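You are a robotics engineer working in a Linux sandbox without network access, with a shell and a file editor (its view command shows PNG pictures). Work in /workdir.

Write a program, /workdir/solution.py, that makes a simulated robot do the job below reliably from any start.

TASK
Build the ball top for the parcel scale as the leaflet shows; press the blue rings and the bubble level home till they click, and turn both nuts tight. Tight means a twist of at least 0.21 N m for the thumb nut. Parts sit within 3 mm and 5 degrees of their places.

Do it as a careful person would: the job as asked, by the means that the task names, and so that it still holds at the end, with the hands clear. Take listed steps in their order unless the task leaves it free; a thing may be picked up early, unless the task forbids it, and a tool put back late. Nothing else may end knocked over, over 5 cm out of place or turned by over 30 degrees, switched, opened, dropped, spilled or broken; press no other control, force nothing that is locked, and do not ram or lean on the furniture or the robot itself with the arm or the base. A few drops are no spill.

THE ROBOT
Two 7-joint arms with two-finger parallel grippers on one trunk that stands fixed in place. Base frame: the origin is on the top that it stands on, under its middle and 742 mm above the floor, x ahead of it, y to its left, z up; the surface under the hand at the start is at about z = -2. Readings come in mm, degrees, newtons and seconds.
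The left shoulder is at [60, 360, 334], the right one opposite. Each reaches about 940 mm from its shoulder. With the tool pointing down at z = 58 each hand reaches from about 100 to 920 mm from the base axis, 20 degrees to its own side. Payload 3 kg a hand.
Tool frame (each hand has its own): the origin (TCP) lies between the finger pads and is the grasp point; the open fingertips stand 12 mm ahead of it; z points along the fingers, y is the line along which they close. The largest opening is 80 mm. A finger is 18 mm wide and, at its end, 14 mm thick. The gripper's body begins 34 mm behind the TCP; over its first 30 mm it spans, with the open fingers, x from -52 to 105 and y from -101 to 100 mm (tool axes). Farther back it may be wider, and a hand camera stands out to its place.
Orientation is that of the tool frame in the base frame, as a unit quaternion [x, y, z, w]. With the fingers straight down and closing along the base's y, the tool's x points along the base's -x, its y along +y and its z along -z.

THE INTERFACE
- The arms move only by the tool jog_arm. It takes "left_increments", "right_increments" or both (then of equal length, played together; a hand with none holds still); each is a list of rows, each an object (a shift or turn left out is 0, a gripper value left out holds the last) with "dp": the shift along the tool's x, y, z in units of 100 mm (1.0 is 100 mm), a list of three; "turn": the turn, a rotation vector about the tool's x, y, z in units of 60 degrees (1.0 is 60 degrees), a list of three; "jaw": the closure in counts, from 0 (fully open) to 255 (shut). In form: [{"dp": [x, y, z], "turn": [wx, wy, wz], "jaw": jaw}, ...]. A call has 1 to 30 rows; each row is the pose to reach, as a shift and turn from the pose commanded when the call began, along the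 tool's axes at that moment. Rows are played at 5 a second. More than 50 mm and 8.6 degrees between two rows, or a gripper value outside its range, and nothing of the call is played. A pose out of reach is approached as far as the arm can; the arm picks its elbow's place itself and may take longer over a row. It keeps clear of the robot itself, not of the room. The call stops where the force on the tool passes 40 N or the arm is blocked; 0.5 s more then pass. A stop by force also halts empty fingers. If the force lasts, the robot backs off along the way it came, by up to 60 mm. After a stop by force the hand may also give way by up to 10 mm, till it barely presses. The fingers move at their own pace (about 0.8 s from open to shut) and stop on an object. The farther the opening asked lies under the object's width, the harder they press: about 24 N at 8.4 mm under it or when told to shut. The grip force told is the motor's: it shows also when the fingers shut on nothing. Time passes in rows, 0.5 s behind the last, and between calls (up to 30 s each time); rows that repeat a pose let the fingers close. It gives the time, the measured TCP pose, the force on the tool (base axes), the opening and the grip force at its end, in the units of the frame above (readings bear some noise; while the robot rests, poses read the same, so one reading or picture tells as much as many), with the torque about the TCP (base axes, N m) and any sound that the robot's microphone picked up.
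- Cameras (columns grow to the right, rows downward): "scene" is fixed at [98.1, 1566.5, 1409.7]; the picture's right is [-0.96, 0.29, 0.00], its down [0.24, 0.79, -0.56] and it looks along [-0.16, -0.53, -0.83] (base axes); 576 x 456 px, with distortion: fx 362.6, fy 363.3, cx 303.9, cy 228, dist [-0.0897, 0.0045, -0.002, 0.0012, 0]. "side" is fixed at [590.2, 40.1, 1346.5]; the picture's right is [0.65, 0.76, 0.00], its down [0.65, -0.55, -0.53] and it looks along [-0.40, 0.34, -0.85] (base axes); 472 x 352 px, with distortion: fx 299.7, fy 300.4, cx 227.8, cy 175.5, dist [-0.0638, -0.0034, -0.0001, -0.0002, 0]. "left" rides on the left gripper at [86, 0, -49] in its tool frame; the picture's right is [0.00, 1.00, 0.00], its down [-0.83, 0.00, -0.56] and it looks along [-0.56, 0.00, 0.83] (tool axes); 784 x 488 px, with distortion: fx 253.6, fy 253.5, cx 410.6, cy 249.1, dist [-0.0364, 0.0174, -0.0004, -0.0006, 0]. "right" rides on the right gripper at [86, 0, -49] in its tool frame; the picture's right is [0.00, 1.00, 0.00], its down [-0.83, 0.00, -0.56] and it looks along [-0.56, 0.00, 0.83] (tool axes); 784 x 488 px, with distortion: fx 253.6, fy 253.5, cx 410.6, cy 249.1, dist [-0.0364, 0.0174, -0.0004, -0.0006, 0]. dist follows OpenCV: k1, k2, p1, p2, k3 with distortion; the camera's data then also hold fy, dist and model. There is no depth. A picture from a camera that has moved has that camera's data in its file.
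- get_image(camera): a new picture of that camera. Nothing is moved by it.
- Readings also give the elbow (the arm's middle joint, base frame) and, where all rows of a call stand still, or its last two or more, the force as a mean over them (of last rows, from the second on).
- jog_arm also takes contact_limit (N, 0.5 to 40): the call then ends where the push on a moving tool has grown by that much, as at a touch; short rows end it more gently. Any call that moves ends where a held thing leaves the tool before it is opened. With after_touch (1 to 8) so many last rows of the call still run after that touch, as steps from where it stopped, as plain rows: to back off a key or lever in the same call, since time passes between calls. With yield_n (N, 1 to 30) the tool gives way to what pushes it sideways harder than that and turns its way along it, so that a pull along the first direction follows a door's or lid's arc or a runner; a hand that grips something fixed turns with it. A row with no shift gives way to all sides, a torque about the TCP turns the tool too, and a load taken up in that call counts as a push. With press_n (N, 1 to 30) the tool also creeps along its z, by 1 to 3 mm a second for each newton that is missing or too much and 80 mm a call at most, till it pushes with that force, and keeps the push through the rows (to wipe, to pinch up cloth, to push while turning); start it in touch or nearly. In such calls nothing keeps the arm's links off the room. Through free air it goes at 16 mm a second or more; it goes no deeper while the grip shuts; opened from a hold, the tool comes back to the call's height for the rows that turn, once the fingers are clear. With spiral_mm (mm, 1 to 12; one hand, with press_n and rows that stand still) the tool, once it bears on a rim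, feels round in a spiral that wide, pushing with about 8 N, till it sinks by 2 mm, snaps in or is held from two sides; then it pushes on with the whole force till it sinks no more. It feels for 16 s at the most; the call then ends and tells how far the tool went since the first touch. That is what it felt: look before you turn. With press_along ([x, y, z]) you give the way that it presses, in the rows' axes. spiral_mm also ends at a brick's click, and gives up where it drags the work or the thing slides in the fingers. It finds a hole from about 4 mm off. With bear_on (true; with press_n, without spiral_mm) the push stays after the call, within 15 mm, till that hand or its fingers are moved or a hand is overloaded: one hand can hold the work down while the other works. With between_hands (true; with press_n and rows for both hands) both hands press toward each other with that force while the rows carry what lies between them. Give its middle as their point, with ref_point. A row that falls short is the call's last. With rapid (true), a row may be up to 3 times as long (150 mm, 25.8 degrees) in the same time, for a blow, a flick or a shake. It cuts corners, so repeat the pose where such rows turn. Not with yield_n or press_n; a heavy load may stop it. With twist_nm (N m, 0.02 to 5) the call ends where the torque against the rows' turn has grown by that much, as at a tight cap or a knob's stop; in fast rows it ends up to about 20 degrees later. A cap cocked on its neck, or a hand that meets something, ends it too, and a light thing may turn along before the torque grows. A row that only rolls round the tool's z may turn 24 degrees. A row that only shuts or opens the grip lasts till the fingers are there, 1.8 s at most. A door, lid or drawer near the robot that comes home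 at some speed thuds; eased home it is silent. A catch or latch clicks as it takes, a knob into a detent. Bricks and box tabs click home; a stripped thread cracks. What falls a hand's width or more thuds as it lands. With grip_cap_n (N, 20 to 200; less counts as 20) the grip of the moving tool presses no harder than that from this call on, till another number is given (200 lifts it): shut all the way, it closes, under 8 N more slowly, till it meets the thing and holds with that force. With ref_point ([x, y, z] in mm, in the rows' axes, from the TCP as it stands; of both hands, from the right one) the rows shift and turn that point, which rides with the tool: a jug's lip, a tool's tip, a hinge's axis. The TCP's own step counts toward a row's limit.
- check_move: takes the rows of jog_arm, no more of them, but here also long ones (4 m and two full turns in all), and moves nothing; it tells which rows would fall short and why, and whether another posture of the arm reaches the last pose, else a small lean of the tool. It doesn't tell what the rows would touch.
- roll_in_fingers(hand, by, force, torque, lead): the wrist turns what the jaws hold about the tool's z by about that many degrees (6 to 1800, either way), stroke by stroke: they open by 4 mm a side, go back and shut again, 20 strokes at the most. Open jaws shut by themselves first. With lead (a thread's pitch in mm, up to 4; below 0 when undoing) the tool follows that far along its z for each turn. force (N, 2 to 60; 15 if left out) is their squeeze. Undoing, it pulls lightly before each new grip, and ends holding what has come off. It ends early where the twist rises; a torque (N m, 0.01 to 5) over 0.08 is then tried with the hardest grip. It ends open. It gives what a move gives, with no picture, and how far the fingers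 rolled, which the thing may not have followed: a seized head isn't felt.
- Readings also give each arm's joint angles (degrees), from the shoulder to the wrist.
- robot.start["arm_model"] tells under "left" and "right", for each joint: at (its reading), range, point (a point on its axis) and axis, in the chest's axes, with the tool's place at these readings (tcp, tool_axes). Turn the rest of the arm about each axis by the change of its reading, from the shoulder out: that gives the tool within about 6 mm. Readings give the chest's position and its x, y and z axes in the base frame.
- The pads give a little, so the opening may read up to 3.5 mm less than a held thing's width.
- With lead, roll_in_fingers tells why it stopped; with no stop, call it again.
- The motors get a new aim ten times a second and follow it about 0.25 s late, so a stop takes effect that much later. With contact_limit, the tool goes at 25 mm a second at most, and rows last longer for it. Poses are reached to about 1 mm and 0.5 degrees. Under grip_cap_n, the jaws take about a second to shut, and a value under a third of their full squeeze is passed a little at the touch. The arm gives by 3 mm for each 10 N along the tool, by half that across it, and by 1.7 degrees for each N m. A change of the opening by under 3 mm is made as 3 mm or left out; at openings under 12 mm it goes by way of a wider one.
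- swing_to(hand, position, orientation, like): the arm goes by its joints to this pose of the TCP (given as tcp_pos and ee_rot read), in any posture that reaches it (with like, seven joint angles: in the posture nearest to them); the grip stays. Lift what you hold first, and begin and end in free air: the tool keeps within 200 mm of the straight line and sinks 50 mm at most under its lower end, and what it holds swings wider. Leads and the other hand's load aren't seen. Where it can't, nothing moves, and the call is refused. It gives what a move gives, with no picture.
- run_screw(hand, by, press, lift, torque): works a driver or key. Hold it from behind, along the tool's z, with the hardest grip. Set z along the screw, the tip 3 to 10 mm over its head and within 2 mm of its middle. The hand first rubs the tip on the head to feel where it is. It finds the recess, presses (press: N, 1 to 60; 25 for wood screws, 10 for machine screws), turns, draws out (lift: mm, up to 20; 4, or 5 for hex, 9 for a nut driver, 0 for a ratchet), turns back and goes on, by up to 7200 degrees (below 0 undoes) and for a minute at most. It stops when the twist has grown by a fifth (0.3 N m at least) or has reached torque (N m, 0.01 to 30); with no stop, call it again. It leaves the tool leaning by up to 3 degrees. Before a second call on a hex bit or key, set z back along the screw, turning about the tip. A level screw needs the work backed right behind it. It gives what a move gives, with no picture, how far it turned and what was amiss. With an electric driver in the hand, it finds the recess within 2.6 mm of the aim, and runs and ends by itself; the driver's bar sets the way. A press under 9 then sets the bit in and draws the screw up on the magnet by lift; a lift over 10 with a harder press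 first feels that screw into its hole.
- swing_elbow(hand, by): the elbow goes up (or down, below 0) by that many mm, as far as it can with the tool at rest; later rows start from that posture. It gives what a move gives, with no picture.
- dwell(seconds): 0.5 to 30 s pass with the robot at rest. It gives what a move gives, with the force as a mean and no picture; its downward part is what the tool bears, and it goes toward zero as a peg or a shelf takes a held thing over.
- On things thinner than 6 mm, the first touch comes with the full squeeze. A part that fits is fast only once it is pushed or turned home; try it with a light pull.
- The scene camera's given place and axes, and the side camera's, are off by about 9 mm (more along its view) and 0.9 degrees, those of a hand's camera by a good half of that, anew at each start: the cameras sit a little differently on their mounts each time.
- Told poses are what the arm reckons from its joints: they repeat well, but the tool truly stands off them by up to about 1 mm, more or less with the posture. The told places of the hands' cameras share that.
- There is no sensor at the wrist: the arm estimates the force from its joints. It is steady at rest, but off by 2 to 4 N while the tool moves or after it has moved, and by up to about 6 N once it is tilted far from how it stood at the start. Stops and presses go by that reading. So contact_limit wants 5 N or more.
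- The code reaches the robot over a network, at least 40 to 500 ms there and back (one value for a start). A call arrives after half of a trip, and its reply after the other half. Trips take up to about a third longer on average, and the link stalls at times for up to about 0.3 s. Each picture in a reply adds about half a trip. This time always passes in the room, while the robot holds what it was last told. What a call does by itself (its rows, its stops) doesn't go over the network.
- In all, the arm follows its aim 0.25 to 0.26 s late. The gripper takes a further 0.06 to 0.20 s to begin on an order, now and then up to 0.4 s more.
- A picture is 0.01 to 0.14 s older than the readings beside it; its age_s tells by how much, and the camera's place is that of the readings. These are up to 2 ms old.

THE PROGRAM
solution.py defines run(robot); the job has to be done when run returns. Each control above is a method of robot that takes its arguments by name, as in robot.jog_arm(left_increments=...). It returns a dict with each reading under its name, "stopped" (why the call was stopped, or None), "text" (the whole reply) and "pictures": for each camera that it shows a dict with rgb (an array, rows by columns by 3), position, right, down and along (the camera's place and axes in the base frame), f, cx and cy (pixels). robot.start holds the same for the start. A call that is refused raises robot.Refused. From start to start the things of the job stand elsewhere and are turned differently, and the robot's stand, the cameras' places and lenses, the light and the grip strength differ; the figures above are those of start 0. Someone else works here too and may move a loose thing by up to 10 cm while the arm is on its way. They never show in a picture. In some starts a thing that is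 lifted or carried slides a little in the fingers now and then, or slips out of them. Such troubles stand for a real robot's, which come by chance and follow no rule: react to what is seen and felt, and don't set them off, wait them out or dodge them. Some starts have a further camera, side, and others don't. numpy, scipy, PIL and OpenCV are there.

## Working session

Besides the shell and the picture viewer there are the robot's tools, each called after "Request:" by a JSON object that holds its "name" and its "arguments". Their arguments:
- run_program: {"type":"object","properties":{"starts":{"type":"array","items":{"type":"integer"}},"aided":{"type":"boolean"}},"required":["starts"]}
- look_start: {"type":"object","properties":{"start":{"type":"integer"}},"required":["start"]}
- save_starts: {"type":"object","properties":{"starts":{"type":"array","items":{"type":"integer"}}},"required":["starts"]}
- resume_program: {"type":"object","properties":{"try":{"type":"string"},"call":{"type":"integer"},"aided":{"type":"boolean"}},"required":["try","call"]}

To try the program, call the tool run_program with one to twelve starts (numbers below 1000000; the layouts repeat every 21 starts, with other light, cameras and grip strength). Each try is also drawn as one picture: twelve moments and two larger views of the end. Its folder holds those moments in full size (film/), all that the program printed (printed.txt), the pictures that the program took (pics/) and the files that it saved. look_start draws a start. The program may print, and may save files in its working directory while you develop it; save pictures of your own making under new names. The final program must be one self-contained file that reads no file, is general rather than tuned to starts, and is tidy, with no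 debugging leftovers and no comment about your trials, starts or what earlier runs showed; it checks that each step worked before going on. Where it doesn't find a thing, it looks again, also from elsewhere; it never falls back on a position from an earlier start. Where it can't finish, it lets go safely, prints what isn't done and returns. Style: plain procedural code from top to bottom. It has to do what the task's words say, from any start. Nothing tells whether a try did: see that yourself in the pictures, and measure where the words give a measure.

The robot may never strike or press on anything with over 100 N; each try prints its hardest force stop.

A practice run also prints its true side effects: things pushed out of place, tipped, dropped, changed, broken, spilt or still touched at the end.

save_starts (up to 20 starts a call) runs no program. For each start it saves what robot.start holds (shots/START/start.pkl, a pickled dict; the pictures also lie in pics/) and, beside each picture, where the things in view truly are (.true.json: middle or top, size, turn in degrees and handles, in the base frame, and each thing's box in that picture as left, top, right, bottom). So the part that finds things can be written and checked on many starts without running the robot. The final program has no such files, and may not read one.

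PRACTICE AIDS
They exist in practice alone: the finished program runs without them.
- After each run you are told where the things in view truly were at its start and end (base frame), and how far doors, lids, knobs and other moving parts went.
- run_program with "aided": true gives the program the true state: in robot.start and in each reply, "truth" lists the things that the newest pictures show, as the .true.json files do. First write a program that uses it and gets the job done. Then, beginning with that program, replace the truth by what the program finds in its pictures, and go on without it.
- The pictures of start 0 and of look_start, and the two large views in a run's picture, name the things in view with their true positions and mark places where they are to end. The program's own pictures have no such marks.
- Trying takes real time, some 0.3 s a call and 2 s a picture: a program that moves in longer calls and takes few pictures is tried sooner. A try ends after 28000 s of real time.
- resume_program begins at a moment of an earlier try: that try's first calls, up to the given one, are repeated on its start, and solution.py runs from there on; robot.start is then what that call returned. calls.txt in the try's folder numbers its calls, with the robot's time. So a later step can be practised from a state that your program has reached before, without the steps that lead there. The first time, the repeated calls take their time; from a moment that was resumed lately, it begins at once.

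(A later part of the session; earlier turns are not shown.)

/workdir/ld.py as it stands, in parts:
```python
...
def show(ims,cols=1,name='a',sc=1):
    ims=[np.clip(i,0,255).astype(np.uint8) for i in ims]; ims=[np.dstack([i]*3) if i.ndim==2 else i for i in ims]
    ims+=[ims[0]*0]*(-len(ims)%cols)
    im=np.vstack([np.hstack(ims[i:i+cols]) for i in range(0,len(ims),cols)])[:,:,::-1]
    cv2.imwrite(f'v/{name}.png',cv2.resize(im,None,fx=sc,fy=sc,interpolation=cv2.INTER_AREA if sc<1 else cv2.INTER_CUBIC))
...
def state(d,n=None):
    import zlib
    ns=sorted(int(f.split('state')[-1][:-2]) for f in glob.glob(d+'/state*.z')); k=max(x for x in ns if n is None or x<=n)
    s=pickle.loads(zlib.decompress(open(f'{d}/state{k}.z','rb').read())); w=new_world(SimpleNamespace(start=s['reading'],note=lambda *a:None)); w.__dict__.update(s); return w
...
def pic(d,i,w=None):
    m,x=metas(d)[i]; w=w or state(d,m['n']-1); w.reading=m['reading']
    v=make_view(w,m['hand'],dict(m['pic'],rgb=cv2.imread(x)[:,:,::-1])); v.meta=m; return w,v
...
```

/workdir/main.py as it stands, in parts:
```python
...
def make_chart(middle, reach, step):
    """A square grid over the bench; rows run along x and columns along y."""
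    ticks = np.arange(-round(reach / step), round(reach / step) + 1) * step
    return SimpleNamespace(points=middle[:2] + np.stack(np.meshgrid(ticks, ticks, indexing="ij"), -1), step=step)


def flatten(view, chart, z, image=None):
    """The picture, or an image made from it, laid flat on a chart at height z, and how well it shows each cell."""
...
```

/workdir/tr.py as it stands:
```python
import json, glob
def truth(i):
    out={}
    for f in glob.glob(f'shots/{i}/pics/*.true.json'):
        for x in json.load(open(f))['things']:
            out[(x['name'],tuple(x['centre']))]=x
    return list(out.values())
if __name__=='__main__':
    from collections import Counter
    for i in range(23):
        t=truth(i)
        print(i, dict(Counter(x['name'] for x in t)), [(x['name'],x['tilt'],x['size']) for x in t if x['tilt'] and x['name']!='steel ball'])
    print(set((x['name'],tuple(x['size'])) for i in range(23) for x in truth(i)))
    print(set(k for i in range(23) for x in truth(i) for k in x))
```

```bash
cd /workdir; python sm.py 049; tail -130 runs/049_start133/log.txt | grep -v swing | cut -c1-420
```

```text
049_start133  SHIFT [0. 0.]|cu|cus|cuR|cuR-12|cu53~|cu SLIP@198 FAIL@199 looka
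049_start134  SHIFT [0. 0.]|cu|cuR|cu-12|cu-12s|cuR-24|ba|ba|ba|ba|ba(0.3) FAIL@296 looka|ri|ri|ri|ri|riR-12|le|bas|nu 620:T0.03 2130:T0.02 2160:T-0.01|nu 2270:T-0.08 2300:T-0.12
049_start135  SHIFT [0. 0.]|cu|cu|cu|cus|cu46~|cu|ba|ba|ba|ba|ba|ri|ri|ri|ri|ri-12|les|ba(0.48)|nu SLIP@448 THUD@448 FAIL@448 looka looka(0.0) looke|nu 900:F0.4 1200:T0.0 1810:T0.03 2450:T-0.36 2480:T-0.16 looka(-0.0) looke
049_start136  SHIFT [0. 0.]|cu|cus|cu12|cuR-24|cu-12|ba|ba|baR|ba|ba-12|ri|ris|riR|riR-12|riR-12 SHORT@409 SHORT@410 FAIL@412 looka|riR-12|le-12s|ba|nu 2170:T-0.07 2200:T-0.27|nu 2210:T-0.08 2240:T-0.08
049_start137  SHIFT [0. 0.]|cu|cu-12|cu|cu|cu-24|ba|ba|ba|ba|ba-33~|ba|ri|ri|ri|ri|ri|les|ba-12s|nu 2090:T-0.11 2120:T-0.19|nu 2100:T-0.15 2130:T-0.12
049_start147  SHIFT [0. 0.]|cu|cu|cu held[-1 0 2 0 0]|cu|cu held[ 0 0 -3 0 0]|ba|ba|ba|ba|ba|ri|ri|ri|ri HIT@362|ri-12|les|bas|nu 2120:T-0.4 2150:T-0.19|nu 2110:T0.02 2460:T-0.14 2490:T-0.27(0.56)
   in [-0.9 -0.6 10.4]
119 217s/341 jog_a l [344.2  59.8  44.1] F [0 0 0] Mz 0.12 op 39.4 q [ 44  17   2 152  -2  11  14] 
120 218s/342 jog_a l [343.2  60.5 113.9] F [ 1  1 -2] Mz 0.14 op 39.4 q [ 43   4   3 154   0  23  13] 
121 pic 36 left
   platter 0.92 [ 0.2 -0.6  0.2 -0.1]
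   check cup (80, 20) 1.14
saved 121
STEP cup (0, -8) [301.8 378.2  -3.2] right 6.4 True 50.0 pitch 0 [ 0  0 38  0 70] 0 [np.int64(5), np.int64(5)] [  0.   0. 160.]
123 246s/387 jog_a r [ 274.  -359.7  672. ] F [1 1 0] Mz 0.02 op 80.0 q [  0 -45   0 105   0 120   0] 
125 pic 37 right
127 pic 38 right
129 pic 39 right
130 256s/395 jog_a r [317.7 122.8 181.6] F [-1  1 -1] Mz 0.12 op 50.1 q [ 60  13   2 125  -4  45 -28] 
132 260s/397 jog_a r conta=10 [301.8 378.3 194.2] F [1 1 0] Mz 0.02 op 50.1 q [66 53 10 58 -8 69  5] 
133 266s/400 jog_a r conta=12 [302.4 377.3 115.1] F [0 1 1] Mz 0.05 op 50.1 q [66 58 10 60 -9 62  5] 
134 pic 40 right
   seen again cup 0.91 0.77 [ 0.2 -0.6  0. ]
135 268s/402 jog_a r [301.5 378.1  53.8] F [0 0 1] Mz 0.12 op 50.1 q [ 67  65   9  58 -10  58   6] 
136 269s/402 jog_a r [302.1 377.4  45.6] F [0 1 0] Mz 0.08 op 50.1 q [ 67  65   9  59 -10  57   6] 
137 270s/403 jog_a r conta=6 [302.1 377.4  34.6] F [1 1 1] Mz 0.21 op 50.1 q [ 67  66   9  58 -10  56   6] 
138 272s/404 jog_a r [302.1 377.5  34.7] F [1 1 1] Mz 0.21 op 31.3 q [ 67  66   9  58 -10  56   6] 
139 277s/409 jog_a r [302.3 376.9 194.6] F [-1  1  0] Mz -0.11 op 31.3 q [66 52 10 60 -9 68  5] 
142 pic 41 right
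   held cup 0.62 [ 0.9  0.1 -0.5] [-0.  0.]
   platter 0.87 [-0.3  0.9 -0.7  0. ]
143 283s/416 jog_a r [308.9 136.7  82.2] F [-1  0  0] Mz 0.11 op 31.2 q [ 61  25   2 126  -2  29 -61] 
144 pic 42 right
   held cup 0.71 [ 0.2 -0.  -0.1] [-0.  0.]
   platter 0.89 [-0.2  0.   0.2 -0.1]
145 284s/418 jog_a r [309.9 136.4  75. ] F [0 1 0] Mz -0.02 op 31.2 q [ 61  26   2 126  -2  28 -61] 
146 286s/419 jog_a r [309.  136.4  68.5] F [0 0 0] Mz 0.03 op 31.2 q [ 61  27   3 125  -2  28 -62] 
   off [0.2 0.5 3.7]
147 288s/421 jog_a r conta=6 [309.6 136.8  44.8] F [0 0 1] Mz 0.11 op 31.2 q [ 60  30   2 124  -2  25 -61] 
   base 10.0
   in [ 0.2 -0.2 10. ]
148 290s/422 jog_a r [309.6 136.9  44.9] F [0 1 1] Mz 0.07 op 40.2 q [ 60  30   2 124  -2  25 -61] 
149 292s/423 jog_a r [309.1 136.4 114.6] F [0 0 1] Mz 0.03 op 40.2 q [ 59  21   4 126  -2  33 -61] 
150 pic 43 right
   platter 0.83 [-0.1 -0.2 -0.2  0.1]
   check cup (0, -8) 1.09
saved 150
STEP cup (-80, -52) [165.4 218.   -3.9] right 9.1 True 50.0 pitch -12 [  0   0  39   0 120] 0 [np.int64(4), np.int64(5)] [ 0.  0. 80.]
151 314s/459 jog_a r [309.1 136.4 114.7] F [0 0 1] Mz 0.06 op 50.2 q [ 59  21   4 126  -2  33 -61] 
153 pic 44 right
   seen again cup 0.74 0.73 [0.1 0.8 0.1]
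154 318s/462 jog_a r [165.2 219.1  54.8] F [1 1 0] Mz 0.0 op 50.2 q [ 56  34  21 124 -10  16 -38] 
155 319s/462 jog_a r [166.1 218.3  46.4] F [0 1 0] Mz -0.07 op 50.2 q [ 56  35  20 124 -10  15 -38] 
156 321s/463 jog_a r conta=6 [165.9 218.3  35.4] F [0 1 1] Mz 0.07 op 50.2 q [ 57  36  20 123 -11  14 -37] 
157 322s/464 jog_a r [165.8 218.2  35.3] F [0 1 1] Mz 0.07 op 30.9 q [ 57  36  20 123 -11  14 -37] 
158 324s/466 jog_a r [165.7 218.3 115.5] F [ 1  1 -1] Mz -0.15 op 30.9 q [ 51  26  26 126  -7  22 -39] 
160 pic 45 right
   held cup 0.77 [ 0.1  0.1 -0.1] [ 0. -0.]
   platter 0.79 [-0.1  0.2 -0.   0.1]
161 328s/470 jog_a r [256.9 211.9  83.5] F [0 1 0] Mz -0.02 op 30.9 q [ 57  30  13 121   7  21 -54] 
162 pic 46 right
   held cup 0.69 [ 0.2  0.1 -0.1] [-0. -0.]
   platter 0.8 [ 0.1 -0.2  0.2 -0. ]
163 329s/472 jog_a r [257.5 211.6  75.2] F [ 0 -1 -1] Mz -0.07 op 30.9 q [ 58  31  12 121   7  20 -54] 
164 330s/474 jog_a r [257.7 211.4  69.9] F [ 0  1 -1] Mz -0.1 op 30.9 q [ 57  32  13 121   7  20 -54] 
   off [-0.4 -0.1  4.3]
165 333s/476 jog_a r conta=6 [257.2 211.9  45.4] F [0 1 0] Mz 0.1 op 30.9 q [ 58  35  12 120   6  18 -54] 
   base 9.8
   in [0.3 0.2 9.8]
166 335s/477 jog_a r [257.2 211.9  45.4] F [0 1 0] Mz 0.12 op 39.9 q [ 58  35  12 120   6  18 -54] 
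167 336s/478 jog_a r [257.2 211.8 115.7] F [ 0  1 -1] Mz -0.12 op 39.9 q [ 56  26  14 122   7  25 -53] 
168 pic 47 right
   platter 0.77 [ 0.3  0.2 -0.1  0. ]
   check cup (-80, -52) 1.03
saved 168
STEP cup (80, -52) [184.6 403.5  -3.6] left 30.9 False 50.0 pitch 53 [ 0  0 40  0 20] 0 [np.int64(5), np.int64(5)] [  0.   0. 160.]
171 354s/499 jog_a l [274.2 360.3 672.4] F [ 1 -1 -1] Mz 0.16 op 50.4 q [  0 -45   0 105   0 120   0] 
175 360s/502 jog_a l conta=10 [185.  404.1 196.8] F [ 2  4 -1] Mz -0.14 op 50.4 q [-29 -23  11 167   3  88  -3] 
176 365s/504 jog_a l conta=12 [184.8 403.7 116.3] F [2 3 0] Mz -0.01 op 50.4 q [-30  -5  11 168   1  69   0] 
177 pic 48 left
   seen again cup 0.95 0.81 [-0.6 -0.8 -0. ]
178 367s/506 jog_a l [183.9 402.3  55.8] F [2 3 0] Mz -0.05 op 50.4 q [-30  11  10 166  -2  56   3] 
179 368s/507 jog_a l [184.1 403.1  47.8] F [3 4 0] Mz -0.07 op 50.4 q [-30  13   9 166  -3  55   2] 
180 370s/507 jog_a l conta=6 [184.1 403.3  36.6] F [4 4 0] Mz -0.08 op 50.4 q [-30  16   9 165  -3  53   3] 
181 372s/508 jog_a l [184.  403.2  36.4] F [4 4 0] Mz -0.08 op 31.6 q [-30  16   9 165  -3  53   3] 
182 377s/513 jog_a l [183.6 402.6 196.6] F [ 2  2 -1] Mz -0.33 op 30.9 q [-30 -23  11 167   3  88  -3] 
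187 386s/522 jog_a l [342.  -36.5  52.2] F [ 0 -1 -2] Mz 0.46 op 30.9 q [ 62  44   1 100 -22  87 -15] 
188 389s/524 jog_a l conta=6 [341.8 -35.9  36.7] F [-1  1  0] Mz 0.27 op 30.9 q [ 62  46   1  99 -22  86 -15]  stopped in row 9 (left hand): F changed by as much as was asked; cp now lies on the row's line, as far along a
189 391s/526 jog_a l [341.7 -36.7  36.8] F [ 0  1 -2] Mz 0.27 op 40.0 q [ 62  46   1  99 -22  86 -15] 
190 393s/527 jog_a l [341.6 -36.8 117.4] F [-1 -1 -1] Mz 0.21 op 40.0 q [ 62  36   2 102 -22  92 -17] 
STEP cup (80, -52) [341.7 -35.7  -3.8] left 0.3 True 50.0 pitch 0 [  0   0  38   0 340] 0 [np.int64(5), np.int64(5)] [ 0.  0. 80.]
191 396s/529 jog_a l [341.7 -37.  117.2] F [-1 -1 -1] Mz 0.19 op 50.1 q [ 62  36   2 102 -22  92 -17] 
193 pic 49 left
   seen again cup 0.67 0.59 [-0.5 -2.8  0.1]
194 400s/532 jog_a l [340.9 -38.9  52.7] F [ 0  0 -1] Mz 0.08 op 50.1 q [ 52  22   2 138  -3  20 -53] 
195 402s/533 jog_a l [341.1 -37.9  45.3] F [ 1  0 -2] Mz 0.27 op 50.1 q [ 51  23   3 138  -3  18 -54] 
196 403s/534 jog_a l conta=6 [341.6 -37.9  34. ] F [ 0  0 -1] Mz 0.13 op 50.1 q [ 51  25   3 138  -3  17 -54] 
197 405s/535 jog_a l [341.5 -37.8  33.9] F [ 0  0 -1] Mz 0.12 op 31.9 q [ 51  25   3 138  -3  17 -54] 
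198 407s/537 jog_a l [341.3 -38.7 113.8] F [ 2  0 -1] Mz -0.02 op 0.0 q [ 50  13   5 140  -2  27 -54]  stopped in row 5 (left hand): the held thing left the tool; cp is now the measured one
199 408s/538 jog_a l [341.3 -38.7 113.8] F [ 2  0 -1] Mz -0.02 op 0.0 q [ 50  13   5 140  -2  27 -54] 
FAILED
200 409s/538 jog_a l [341.4 -38.2 113.6] F [ 1  0 -1] Mz 0.04 op 80.0 q [ 50  13   5 140  -2  27 -54] 
202 pic 50 left
204 pic 51 left
206 pic 52 left
208 pic 53 left
210 pic 54 left
   platter 0.88 [ 0.1 -0.7  0.4  0. ]
   spotted cup -3 [(461.0, -72.0, 0.45), (454.0, 138.0, 0.45), (461.0, 34.0, 0.42), (462.0, -18.0, 0.4), (459.0, 86.0, 0.39)] []
   spotted fallen cup -3 [(86.0, -245.0, 2.78), (82.0, -32.0, 2.73), (82.0, 47.0, 2.7), (561.0, -157.0, 2.61), (316.0, -17.0, 2.55)] [('fallen cup', [67.0, -264.0, -4.0, 12.0, -0.0], 0.91), ('fallen cup', [102.0, -25.0, -3.0, 277.0, -0.0], 0.47), ('fallen cup', [76.0, 45.0, -3.0, 85.0, 0.0], 0.66), ('fallen cup', [568.0, -161.0, -3.0, 157.0, -0.0], 0.74), ('fallen cup', [309.0, -8.0, -3.0, 135.0, 0.0], 1.15)]
   looked about 5 [] [('ball', 577.0, -172.0, -3.0, 0.68)]
```

View /workdir/runs/049_start133/film.png

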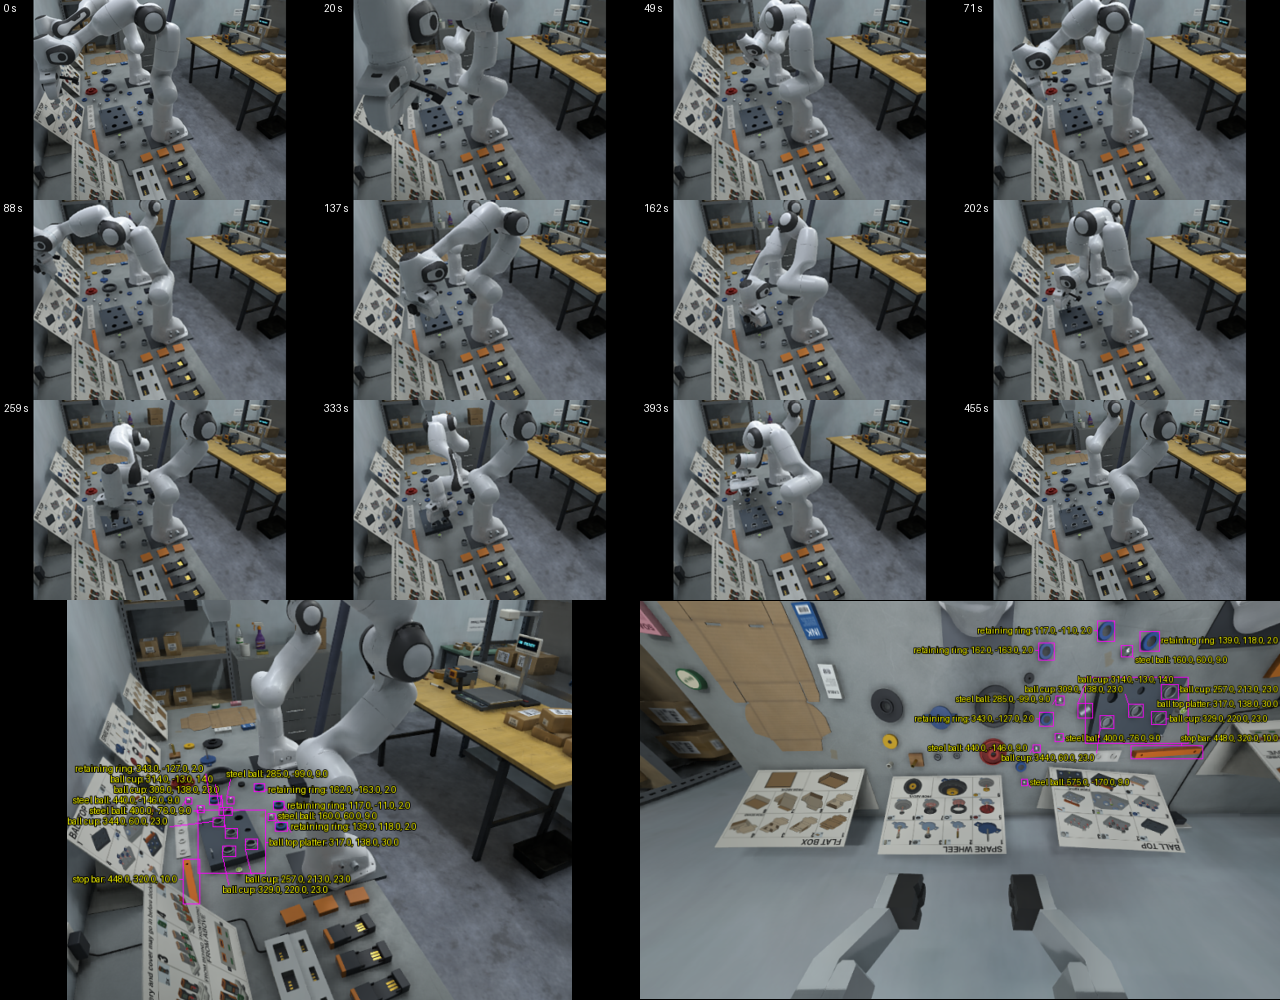

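```bash
cd /workdir && cat > t80.py <<'E'
from ld import *
d='runs/049_start133'
w=state(d)
vs=[pic(d,i,w)[1] for i in range(50,55)]
ims=[cv2.resize(flatten(v,make_chart(np.array([310,-10]),70,.5),w.bench+20)[0],(300,300))*1.4 for v in vs]
show(ims,3)
E
python t80.py; awk '/^44[0-9] /{f=1} f' runs/049_start135/log.txt | grep -v -E "swing|stroke" | grep -v -E "jog_a l (twist|\[)" | cut -c1-520; grep -E "^44[2-9] " runs/049_start135/log.txt | cut -c1-260
```

```text
440 pic 98 left
   seen again nut 0.79 0.89 [-0.3  0.4  0. ]
443 779s/956 jog_a l conta=6 [271.7 291.   10.1] F [-1  0  1] Mz -0.08 op 40.6 q [ 25  22   4 155 150  -3 109] 
FAILED
454 pic 99 left
458 pic 100 left
460 pic 101 left
462 pic 102 left
464 pic 103 left
   platter 0.9 [-0.1 -0.3 -0.1 -0.1]
   spotted nut -8 [(773.0, 487.0, 0.31), (647.0, 304.0, 0.26), (610.0, 245.0, 0.21), (675.0, 412.0, 0.2), (630.0, 279.0, 0.17)] []
   spotted upturned nut -8 [(663.0, 385.0, 0.1), (613.0, 280.0, 0.0), (667.0, 423.0, 0.0), (617.0, 161.0, 0.0), (466.0, 279.0, 0.0)] []
   spotted fallen nut -8 [(889.0, 638.0, 0.35), (866.0, 650.0, 0.21), (407.0, 159.0, 0.21), (427.0, 159.0, 0.2), (823.0, 673.0, 0.16)] []
   spotted nut 22 [(611.0, 534.0, 0.21), (483.0, 377.0, 0.15), (488.0, 548.0, 0.11), (578.0, 495.0, 0.09), (556.0, 576.0, 0.09)] []
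   spotted upturned nut 22 [(637.0, 528.0, 0.27), (471.0, 518.0, 0.26), (497.0, 355.0, 0.22), (598.0, 468.0, 0.22), (609.0, 502.0, 0.22)] []
   spotted fallen nut 22 [(505.0, 395.0, 0.5), (592.0, 505.0, 0.5), (606.0, 527.0, 0.33), (439.0, 426.0, 0.28), (502.0, 556.0, 0.26)] [('fallen nut', [489.0, 408.0, 22.0, 347.0, 0.0], 0.5), ('fallen nut', [577.0, 521.0, 22.0, 286.0, 0.0], 0.43)]
   looked about 5 ['nut'] []
467 pic 104 left
469 pic 105 left
471 pic 106 left
473 pic 107 left
475 pic 108 left
   platter 0.93 [ 0.2 -0.2  0.1 -0. ]
   spotted nut -8 [(625.0, 271.0, 0.24), (646.0, 298.0, 0.24), (295.0, 228.0, 0.23), (771.0, 488.0, 0.21), (711.0, 380.0, 0.15)] []
   spotted upturned nut -8 [(660.0, 386.0, 0.09), (692.0, 390.0, 0.0), (614.0, 279.0, 0.0), (667.0, 354.0, 0.0), (663.0, 500.0, 0.0)] []
   spotted fallen nut -8 [(283.0, 248.0, 1.0), (296.0, 247.0, 1.0), (314.0, 240.0, 0.84), (335.0, 226.0, 0.54), (766.0, 716.0, 0.45)] [('fallen nut', [292.0, 246.0, -8.0, 288.0, -0.0], 0.57), ('fallen nut', [303.0, 239.0, -8.0, 242.0, -0.0], 0.57), ('fallen nut', [300.0, 225.0, -8.0, 251.0, -0.0], 0.62), ('fallen nut', [320.0, 211.0, -8.0, 213.0, -0.0], 0.47)]
   spotted nut 22 [(610.0, 531.0, 0.14), (484.0, 377.0, 0.12), (390.0, 448.0, 0.1), (515.0, 610.0, 0.1), (560.0, 571.0, 0.09)] []
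   spotted upturned nut 22 [(639.0, 526.0, 0.29), (498.0, 358.0, 0.26), (461.0, 518.0, 0.23), (622.0, 489.0, 0.22), (533.0, 384.0, 0.21)] []
   spotted fallen nut 22 [(501.0, 398.0, 0.35), (601.0, 527.0, 0.35), (581.0, 503.0, 0.26), (487.0, 377.0, 0.25), (400.0, 445.0, 0.2)] []
   looked about 5 ['nut'] []
   check nut (-90, 70) 0.0
478 pic 109 left
480 pic 110 left
482 pic 111 left
484 pic 112 left
486 pic 113 left
488 pic 114 left
490 pic 115 left
492 pic 116 left
494 pic 117 left
496 pic 118 left
498 pic 119 left
500 pic 120 left
502 pic 121 left
504 pic 122 left
506 pic 123 left
508 pic 124 left
510 pic 125 left
517 pic 126 left
519 pic 127 left
   platter 0.87 [-0.3  0.2 -0.1  0. ]
   spotted nut -8 [(627.0, 99.0, 0.79), (563.0, 1069.0, 0.36), (757.0, 961.0, 0.35), (172.0, 934.0, 0.34), (800.0, 1028.0, 0.3), (669.0, 1087.0, 0.29)] [('nut', [629.0, 100.0, -8.0, -0.0, 0.0], 1.07)]
   spotted upturned nut -8 [(564.0, 1047.0, 0.68), (654.0, 1029.0, 0.52), (690.0, 1083.0, 0.48), (673.0, 1058.0, 0.47), (510.0, 989.0, 0.47)] [('upturned nut', [565.0, 1045.0, -8.0, -0.0, 0.0], 0.45), ('fallen nut', [647.0, 1023.0, -8.0, 173.0, 0.0], 0.39)]
   spotted fallen nut -8 [(747.0, 1049.0, 1.0), (135.0, -64.0, 0.88), (86.0, -119.0, 0.87), (60.0, 56.0, 0.87), (617.0, 994.0, 0.83)] [('fallen nut', [738.0, 1049.0, -8.0, 206.0, 0.0], 0.6), ('fallen nut', [120.0, -78.0, -8.0, 230.0, 0.0], 0.57), ('fallen nut', [91.0, -119.0, -8.0, 59.0, -0.0], 0.62), ('fallen nut', [47.0, 40.0, -8.0, 216.0, -0.0], 0.54), ('fallen nut', [627.0, 997.0, -8.0, 229.0, -0.0], 0.42)]
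   spotted nut 22 [(610.0, 533.0, 0.1), (511.0, 410.0, 0.09), (486.0, 379.0, 0.08), (586.0, 503.0, 0.07), (390.0, 449.0, 0.06)] []
   spotted upturned nut 22 [(497.0, 354.0, 0.28), (637.0, 528.0, 0.25), (461.0, 526.0, 0.21), (534.0, 388.0, 0.19), (538.0, 418.0, 0.19)] []
   spotted fallen nut 22 [(503.0, 400.0, 0.33), (596.0, 518.0, 0.29), (489.0, 381.0, 0.24), (579.0, 495.0, 0.19), (546.0, 450.0, 0.17)] []
   looked everywhere 19 ['nut'] []
STEP nut (-90, 70) [628.9  99.6  -7.9] left 10.7 True 41.0 pitch 0 [-3  0 18  0 27] 0 [np.int64(5), np.int64(2)] [ 0.  0. 80.]
528 pic 128 left
   seen again nut 0.76 0.9 [0.1 0.4 0. ]
531 938s/1111 jog_a l conta=6 [625.8  99.3  10. ] F [0 1 1] Mz -0.11 op 41.0 q [ 25  43   0 108   0  30  51] 
538 pic 129 left
   held nut 0.67 [-0.  -0.1  0.6] [-0. -0.]
   platter 0.8 [0.3 0.1 0.1 0. ]
540 pic 130 left
   held nut 0.73 [-0.1  0.   0.1] [-0. -0.]
   platter 0.88 [0.2 0.2 0.2 0. ]
   off [-0.3 -0.4  3.2]
543 956s/1132 jog_a l conta=6 [621.9 509.3  72. ] F [-2  1  0] Mz -0.03 op 27.5 q [-15  30   0 120   0  31  36]  stopped in row 5 (left hand): F changed by as much as was asked; cp now lies on the row's line, as far along a
544 957s/1135 jog_a l conta=6 [621.9 509.3  72. ] F [-1  0  0] Mz -0.03 op 27.5 q [-15  30   0 120   0  31  36]  stopped in row 2 (left hand): F changed by as much as was asked; cp now lies on the row's line, as far along a
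   base 62.3
   in [-0.6  0.2 62.3]
597 pic 131 left
   platter 0.85 [-0.4 -0.3 -0.1 -0.1]
   check nut (-90, 70) 0.77
saved 597
600 pic 132 left
602 pic 133 left
604 pic 134 left
606 pic 135 left
608 pic 136 left
   platter 0.94 [ 0.3 -0.3  0.  -0. ]
   spotted nut -8 [(626.0, 272.0, 0.25), (647.0, 299.0, 0.24), (296.0, 229.0, 0.23), (771.0, 488.0, 0.2), (711.0, 380.0, 0.15)] []
   spotted upturned nut -8 [(660.0, 386.0, 0.09), (692.0, 390.0, 0.0), (614.0, 279.0, 0.0), (667.0, 354.0, 0.0), (669.0, 501.0, 0.0)] []
   spotted fallen nut -8 [(282.0, 249.0, 1.0), (294.0, 248.0, 1.0), (313.0, 241.0, 0.84), (334.0, 227.0, 0.57), (764.0, 718.0, 0.46)] [('fallen nut', [297.0, 241.0, -8.0, 288.0, 0.0], 0.59), ('fallen nut', [307.0, 238.0, -8.0, 241.0, 0.0], 0.57), ('fallen nut', [300.0, 225.0, -8.0, 253.0, -0.0], 0.62), ('fallen nut', [320.0, 211.0, -8.0, 215.0, -0.0], 0.47)]
   spotted nut 22 [(483.0, 377.0, 0.11), (390.0, 449.0, 0.11), (516.0, 610.0, 0.11), (558.0, 573.0, 0.09), (585.0, 503.0, 0.07)] []
   spotted upturned nut 22 [(498.0, 359.0, 0.26), (462.0, 519.0, 0.23), (533.0, 385.0, 0.21), (603.0, 465.0, 0.21), (577.0, 439.0, 0.2)] []
   spotted fallen nut 22 [(502.0, 400.0, 0.36), (487.0, 379.0, 0.28), (581.0, 504.0, 0.25), (599.0, 529.0, 0.2), (399.0, 446.0, 0.2)] []
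   looked about 5 ['nut'] []
   check nut (90, 70) -0.0
611 pic 137 left
613 pic 138 left
615 pic 139 left
617 pic 140 left
619 pic 141 left
621 pic 142 left
623 pic 143 left
625 pic 144 left
627 pic 145 left
629 pic 146 left
631 pic 147 left
633 pic 148 left
635 pic 149 left
637 pic 150 left
639 pic 151 left
641 pic 152 left
643 pic 153 left
650 pic 154 left
652 pic 155 left
   platter 0.88 [-0.3  0.2 -0.2  0. ]
   spotted nut -8 [(563.0, 1069.0, 0.4), (171.0, 934.0, 0.33), (757.0, 962.0, 0.33), (799.0, 1029.0, 0.31), (669.0, 1086.0, 0.3)] []
   spotted upturned nut -8 [(564.0, 1047.0, 0.64), (653.0, 1029.0, 0.52), (689.0, 1082.0, 0.48), (673.0, 1058.0, 0.47), (476.0, 1014.0, 0.46)] [('upturned nut', [564.0, 1045.0, -8.0, -0.0, 0.0], 0.39), ('fallen nut', [642.0, 1025.0, -8.0, 204.0, -0.0], 0.4)]
   spotted fallen nut -8 [(62.0, 51.0, 1.0), (746.0, 1048.0, 1.0), (86.0, -121.0, 0.97), (74.0, 32.0, 0.93), (136.0, -65.0, 0.89)] [('fallen nut', [50.0, 36.0, -8.0, 214.0, -0.0], 0.61), ('fallen nut', [752.0, 1044.0, -8.0, 274.0, -0.0], 0.61), ('fallen nut', [90.0, -120.0, -8.0, 59.0, 0.0], 0.65), ('fallen nut', [68.0, 25.0, -8.0, 197.0, -0.0], 0.61), ('fallen nut', [120.0, -78.0, -8.0, 226.0, 0.0], 0.6)]
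   spotted nut 22 [(511.0, 409.0, 0.08), (487.0, 379.0, 0.08), (584.0, 502.0, 0.06), (390.0, 449.0, 0.06), (610.0, 540.0, 0.04)] []
   spotted upturned nut 22 [(497.0, 354.0, 0.27), (459.0, 525.0, 0.21), (560.0, 417.0, 0.2), (531.0, 385.0, 0.19), (600.0, 468.0, 0.19)] []
   spotted fallen nut 22 [(502.0, 397.0, 0.34), (489.0, 381.0, 0.27), (585.0, 505.0, 0.2), (534.0, 435.0, 0.17), (554.0, 459.0, 0.17)] []
   looked everywhere 19 ['nut'] []
442 777s/955 jog_a l [271.6 290.8  36.2] F [0 1 0] Mz -0.06 op 40.6 q [ 14  16  17 158 141  -8 120] 
443 779s/956 jog_a l conta=6 [271.7 291.   10.1] F [-1  0  1] Mz -0.08 op 40.6 q [ 25  22   4 155 150  -3 109] 
444 781s/957 jog_a l [271.6 291.   10.2] F [0 0 2] Mz -0.07 op 27.5 q [ 25  22   4 155 150  -3 109] 
445 783s/960 jog_a l [271.1 291.1  90.6] F [-2  0  0] Mz -0.08 op 27.5 q [-13   8  37 157 165 -18  88] 
445 swing_to left REFUSED it found no way there; nothing moved [623.7 511.8 127.5] [-15.1  23.    0.  120.1  -0.   36.8  96.2]
445 swing_to left REFUSED it found no way there; nothing moved [573.5 363.1 118.9] [-14.2  15.3  18.4 138.5  82.4   9.4  92. ]
446 785s/963 swing l [445.2 335.4  92.6] F [0 1 1] Mz -0.09 op 27.5 q [-14  11  27 148 124  -4  89] dq 1
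447 787s/966 swing l [574.2 363.8 119.4] F [ 0 -1  0] Mz -0.09 op 27.5 q [-15  15  19 138  82   9  92] dq 1
448 790s/968 swing l [630.6 416.2 131.5] F [ 0  0 -1] Mz -0.11 op 0.0 q [ -8  21   1 124  23  33 109] dq 23 heard: thud stopped (left hand): the held thing left the tool; cp is now the measured one
449 791s/969 jog_a l [630.6 415.  131.6] F [-1  0  0] Mz -0.18 op 80.0 q [ -8  20   1 124  23  33 109] 
```

View /workdir/v/a.png

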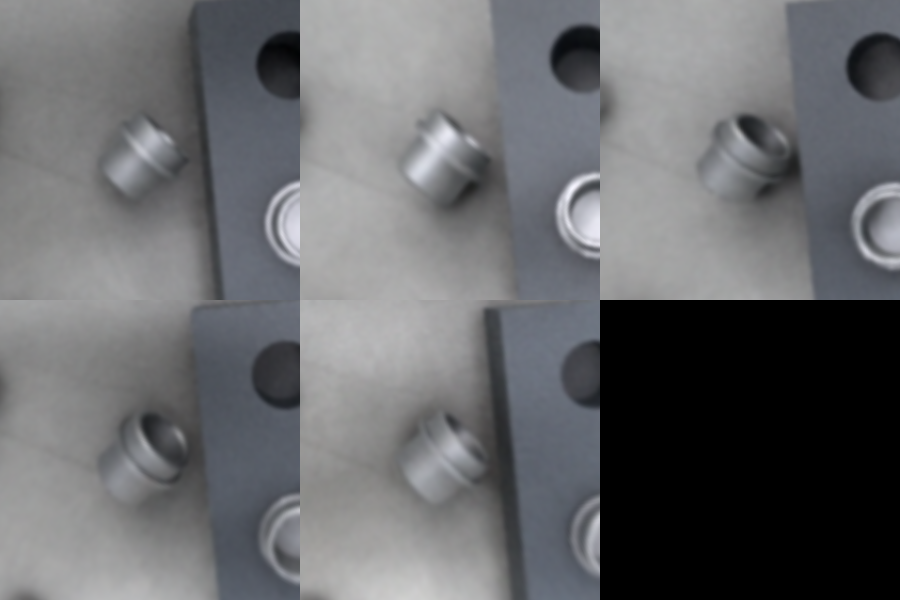

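View /workdir/runs/049_start135/film.png

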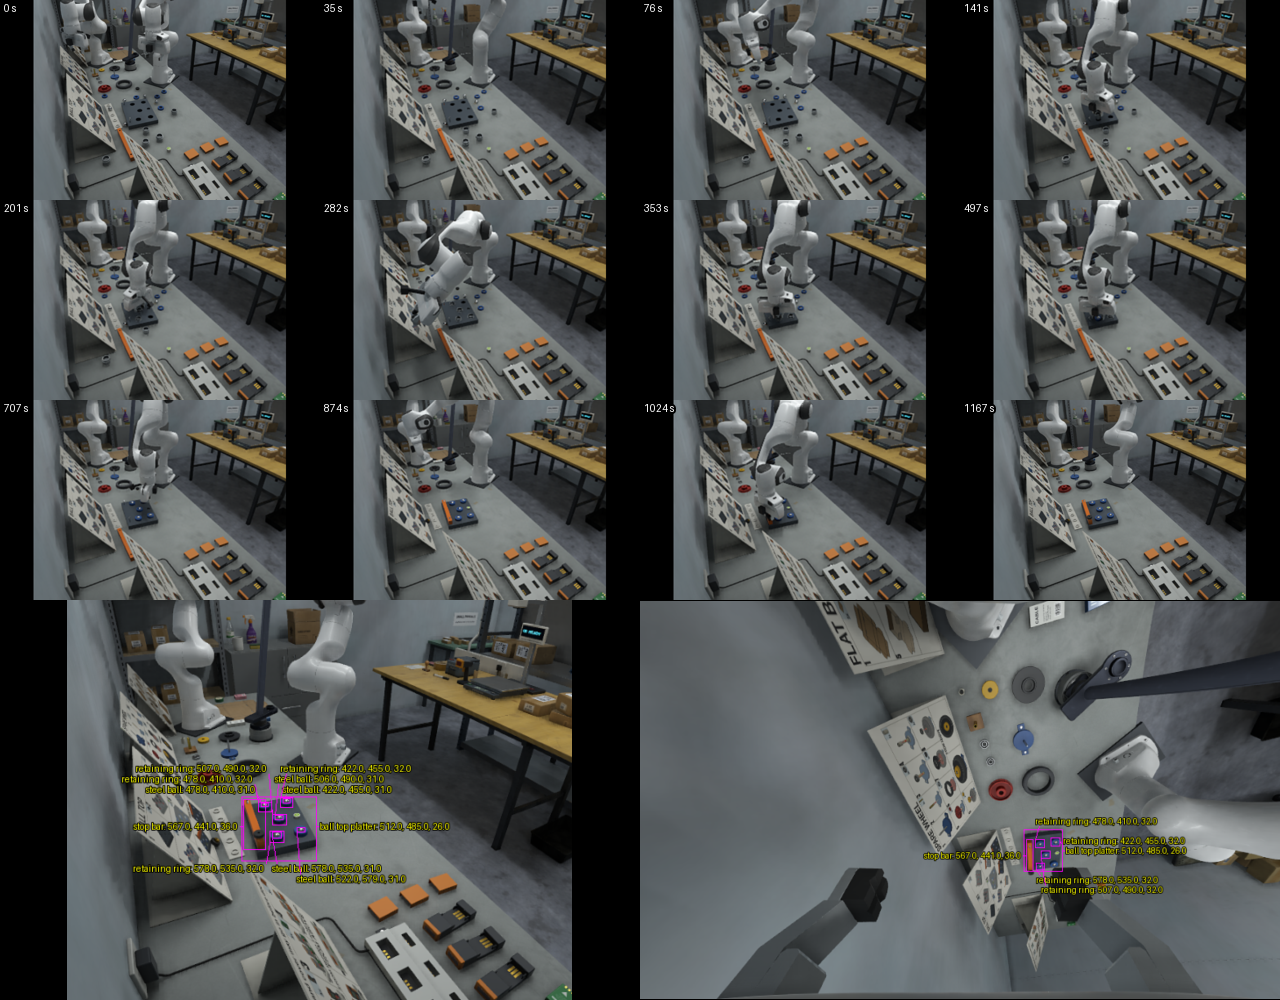

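```bash
cd /workdir && cat > t80.py <<'E'
from ld import *
d='runs/049_start135'
w=state(d)
vs=[pic(d,i,w)[1] for i in (99,100,101,103,105,107)]
show([v.rgb[0:330,150:650]*1.2 for v in vs],3)
E
python t80.py
```

```text
(no output)
```

View /workdir/v/a.png

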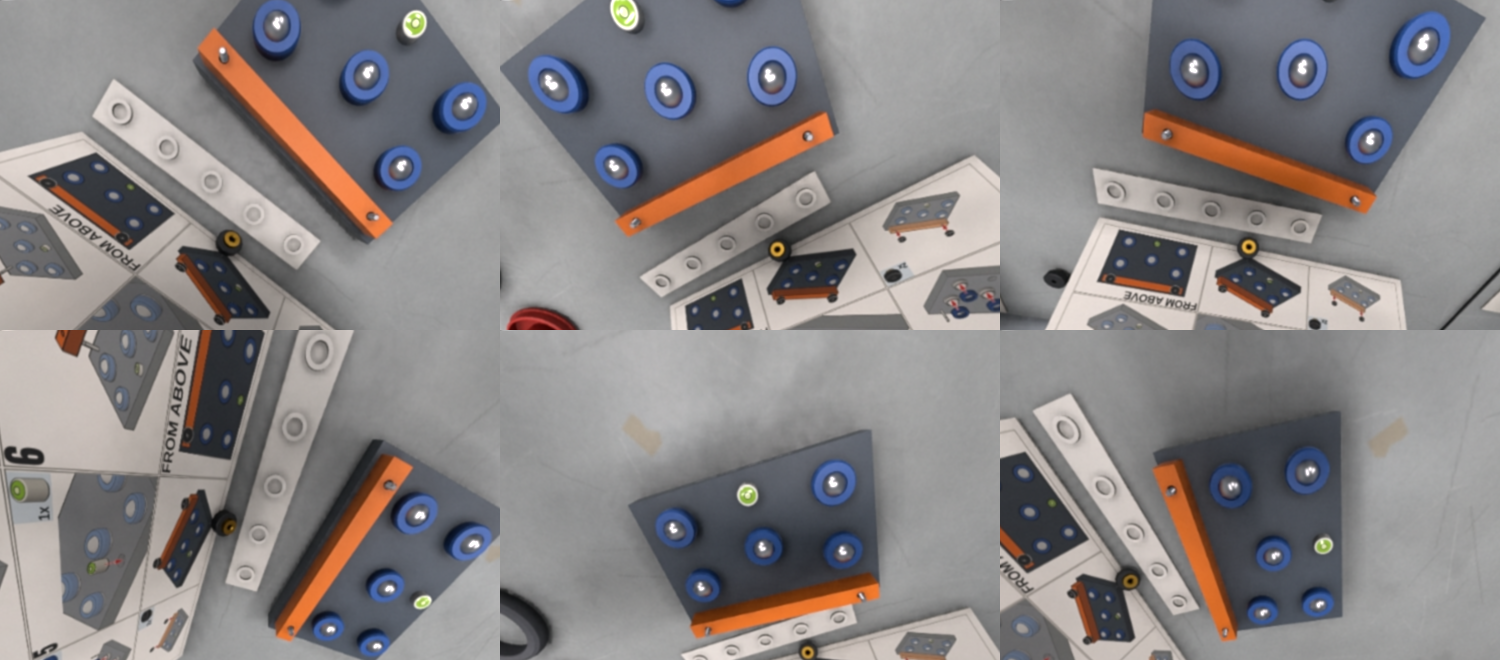

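```bash
cd /workdir && cat > t82.py <<'E'
import glob,re
for d in sorted(glob.glob('runs/0[2-9]*')):
    try: L=open(d+'/log.txt').read().split('\n')
    except: continue
    step=None; steps=sum(l.startswith('STEP') for l in L); o=[]
    for i,l in enumerate(L):
        if l.startswith('STEP'): step=l
        if 'left the tool' in l and step:
            nxt=[x for x in L[i:] if x.startswith('STEP')][:1]
            t=l.split(); o.append(f"   {step.split()[1]} from {re.search(r'\[.*?\]',step)[0]} {t[0]} {t[2]} at {re.search(r'\[.*?\]',l)[0]} {'thud' if 'thud' in l else ''} -> {nxt and (nxt[0].split()[1],re.search(r'\[.*?\]',nxt[0])[0])}")
    if o: print(d[5:],steps,open(d+'/printed.txt').read()[-60:].strip()); print('\n'.join(o))
E
python t82.py; for d in runs/0[2-4]*; do [ -f $d/log.txt ] && grep -c STEP $d/log.txt; done | awk '{s+=$1} END{print s" steps"}'
```

```text
021_start1 18 UNFINISHED ring
   ring from [279.6 363.7  -5.6] 306 jog_a at [281.2 360.3  43.5]  -> ('ring', '[298.5 378.   -5.6]')
   ring from [178.1 458.1  -5.6] 351 swing at [263.1 589.   98.1] thud -> ('ring', '[257.3 565.7  -6.8]')
028_start1 20 The ball top is built.
   cup from [360.7 785.9  -7.2] 92 jog_a at [361.1 784.8  99.6]  -> ('cup', '[207.  680.4  -7.7]')
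028_start11 21 The ball top is built.
   bar from [713.1 592.7  -5.1] 382 jog_a at [738.1 634.9  74.2]  -> ('bar', '[713.5 593.8  -5.3]')
029_start0 17 bar is in sight and in reach. Not fitted: 1 x bar, 2 x nut
   cup from [ 345.1 1036.7   -3.7] 70 jog_a at [ 343.5 1039.5   95.5]  -> ('cup', '[414.2 906.6  -3.5]')
029_start15 14 d: 1 x cup, 5 x ball, 5 x ring, 1 x level, 1 x bar, 2 x nut
   cup from [634.7 604.8  -6.9] 110 jog_a at [633.7 604.1 103.3]  -> ('cup', '[579.8 687.8  -7. ]')
029_start7 19 bar is in sight and in reach. Not fitted: 1 x bar, 2 x nut
   cup from [368.1 426.5  -5.5] 73 jog_a at [368.7 426.2 112. ]  -> ('cup', '[301.  378.4  -5.7]')
   bar from [446.7 320.1  -5.9] 435 swing at [412.6 192.4 123. ]  -> []
030_start37 28 Not finished: the nut wouldn't go in. Not fitted: 1 x nut
   nut from [408.2 399.5  28. ] 596 jog_a at [408.9 404.  100.8]  -> ('nut', '[403.1 393.9  28. ]')
   nut from [403.1 393.9  28. ] 627 jog_a at [404.5 396.3 109.6]  -> ('nut', '[398.1 385.6  28. ]')
   nut from [398.1 385.6  28. ] 657 jog_a at [402.4 393.9  46.7]  -> ('nut', '[395.4 378.3  27.9]')
   nut from [395.4 378.3  27.9] 689 jog_a at [395.9 381.2 113.5]  -> ('nut', '[391.1 371.5  28.1]')
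   nut from [391.1 371.5  28.1] 720 jog_a at [388.5 377.  116.9]  -> ('nut', '[382.8 367.7  28.1]')
   nut from [382.8 367.7  28.1] 751 jog_a at [380.9 373.  103.5]  -> ('nut', '[374.2 361.4  28. ]')
   nut from [373.1 353.   28. ] 813 jog_a at [371.3 358.9 102.6]  -> ('nut', '[367.8 349.6  28.1]')
   nut from [367.8 349.6  28.1] 844 jog_a at [368.  354.  106.2]  -> []
030_start63 20 The ball top is built.
   cup from [ 346.5 1036.    -7.1] 70 jog_a at [ 343.8 1038.4  110.4]  -> ('cup', '[290.5 843.2  -6.1]')
036_start34 21 The ball top is built.
   cup from [308.4 368.  -10.1] 153 jog_a at [308.1 370.3  83. ]  -> ('cup', '[121.   15.3  -9.3]')
040_start23 19 ished: no nut is in sight and in reach. Not fitted: 1 x nut
   nut from [527.6  61.   -5.5] 505 swing at [515.6 210.9 146.8] thud -> []
040_start33 22 The ball top is built.
   cup from [400.2 893.9  -2.9] 127 jog_a at [400.  896.7 110.6]  -> ('cup', '[291.6 929.1  -2.9]')
044_start126 23 ished: no nut is in sight and in reach. Not fitted: 1 x nut
   bar from [606.6 657.6  -1. ] 525 swing at [560.6 743.4 103.5]  -> ('bar', '[588.  672.   -1.8]')
   nut from [206.8 450.   -1.9] 637 swing at [463.2 696.7 104. ] thud -> ('nut', '[463.3 678.8  -1.3]')
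044_start131 27 The ball top is built.
   ring from [641.8  43.7  -2. ] 531 swing at [551.3  73.9 234.8] thud -> ('Uring', '[522.6  81.7  -1.4]')
   nut from [371.4 605.6  -1.8] 664 swing at [440.5 443.6 107. ]  -> ('nut', '[438.3 464.6  -1.1]')
049_start133 6 d: 1 x cup, 5 x ball, 5 x ring, 1 x level, 1 x bar, 2 x nut
   cup from [341.7 -35.7  -3.8] 198 jog_a at [341.3 -38.7 113.8]  -> []
049_start135 20 ished: no nut is in sight and in reach. Not fitted: 1 x nut
   nut from [272.1 290.8  -8. ] 448 swing at [630.6 416.2 131.5] thud -> ('nut', '[628.9  99.6  -7.9]')
1116 steps
```

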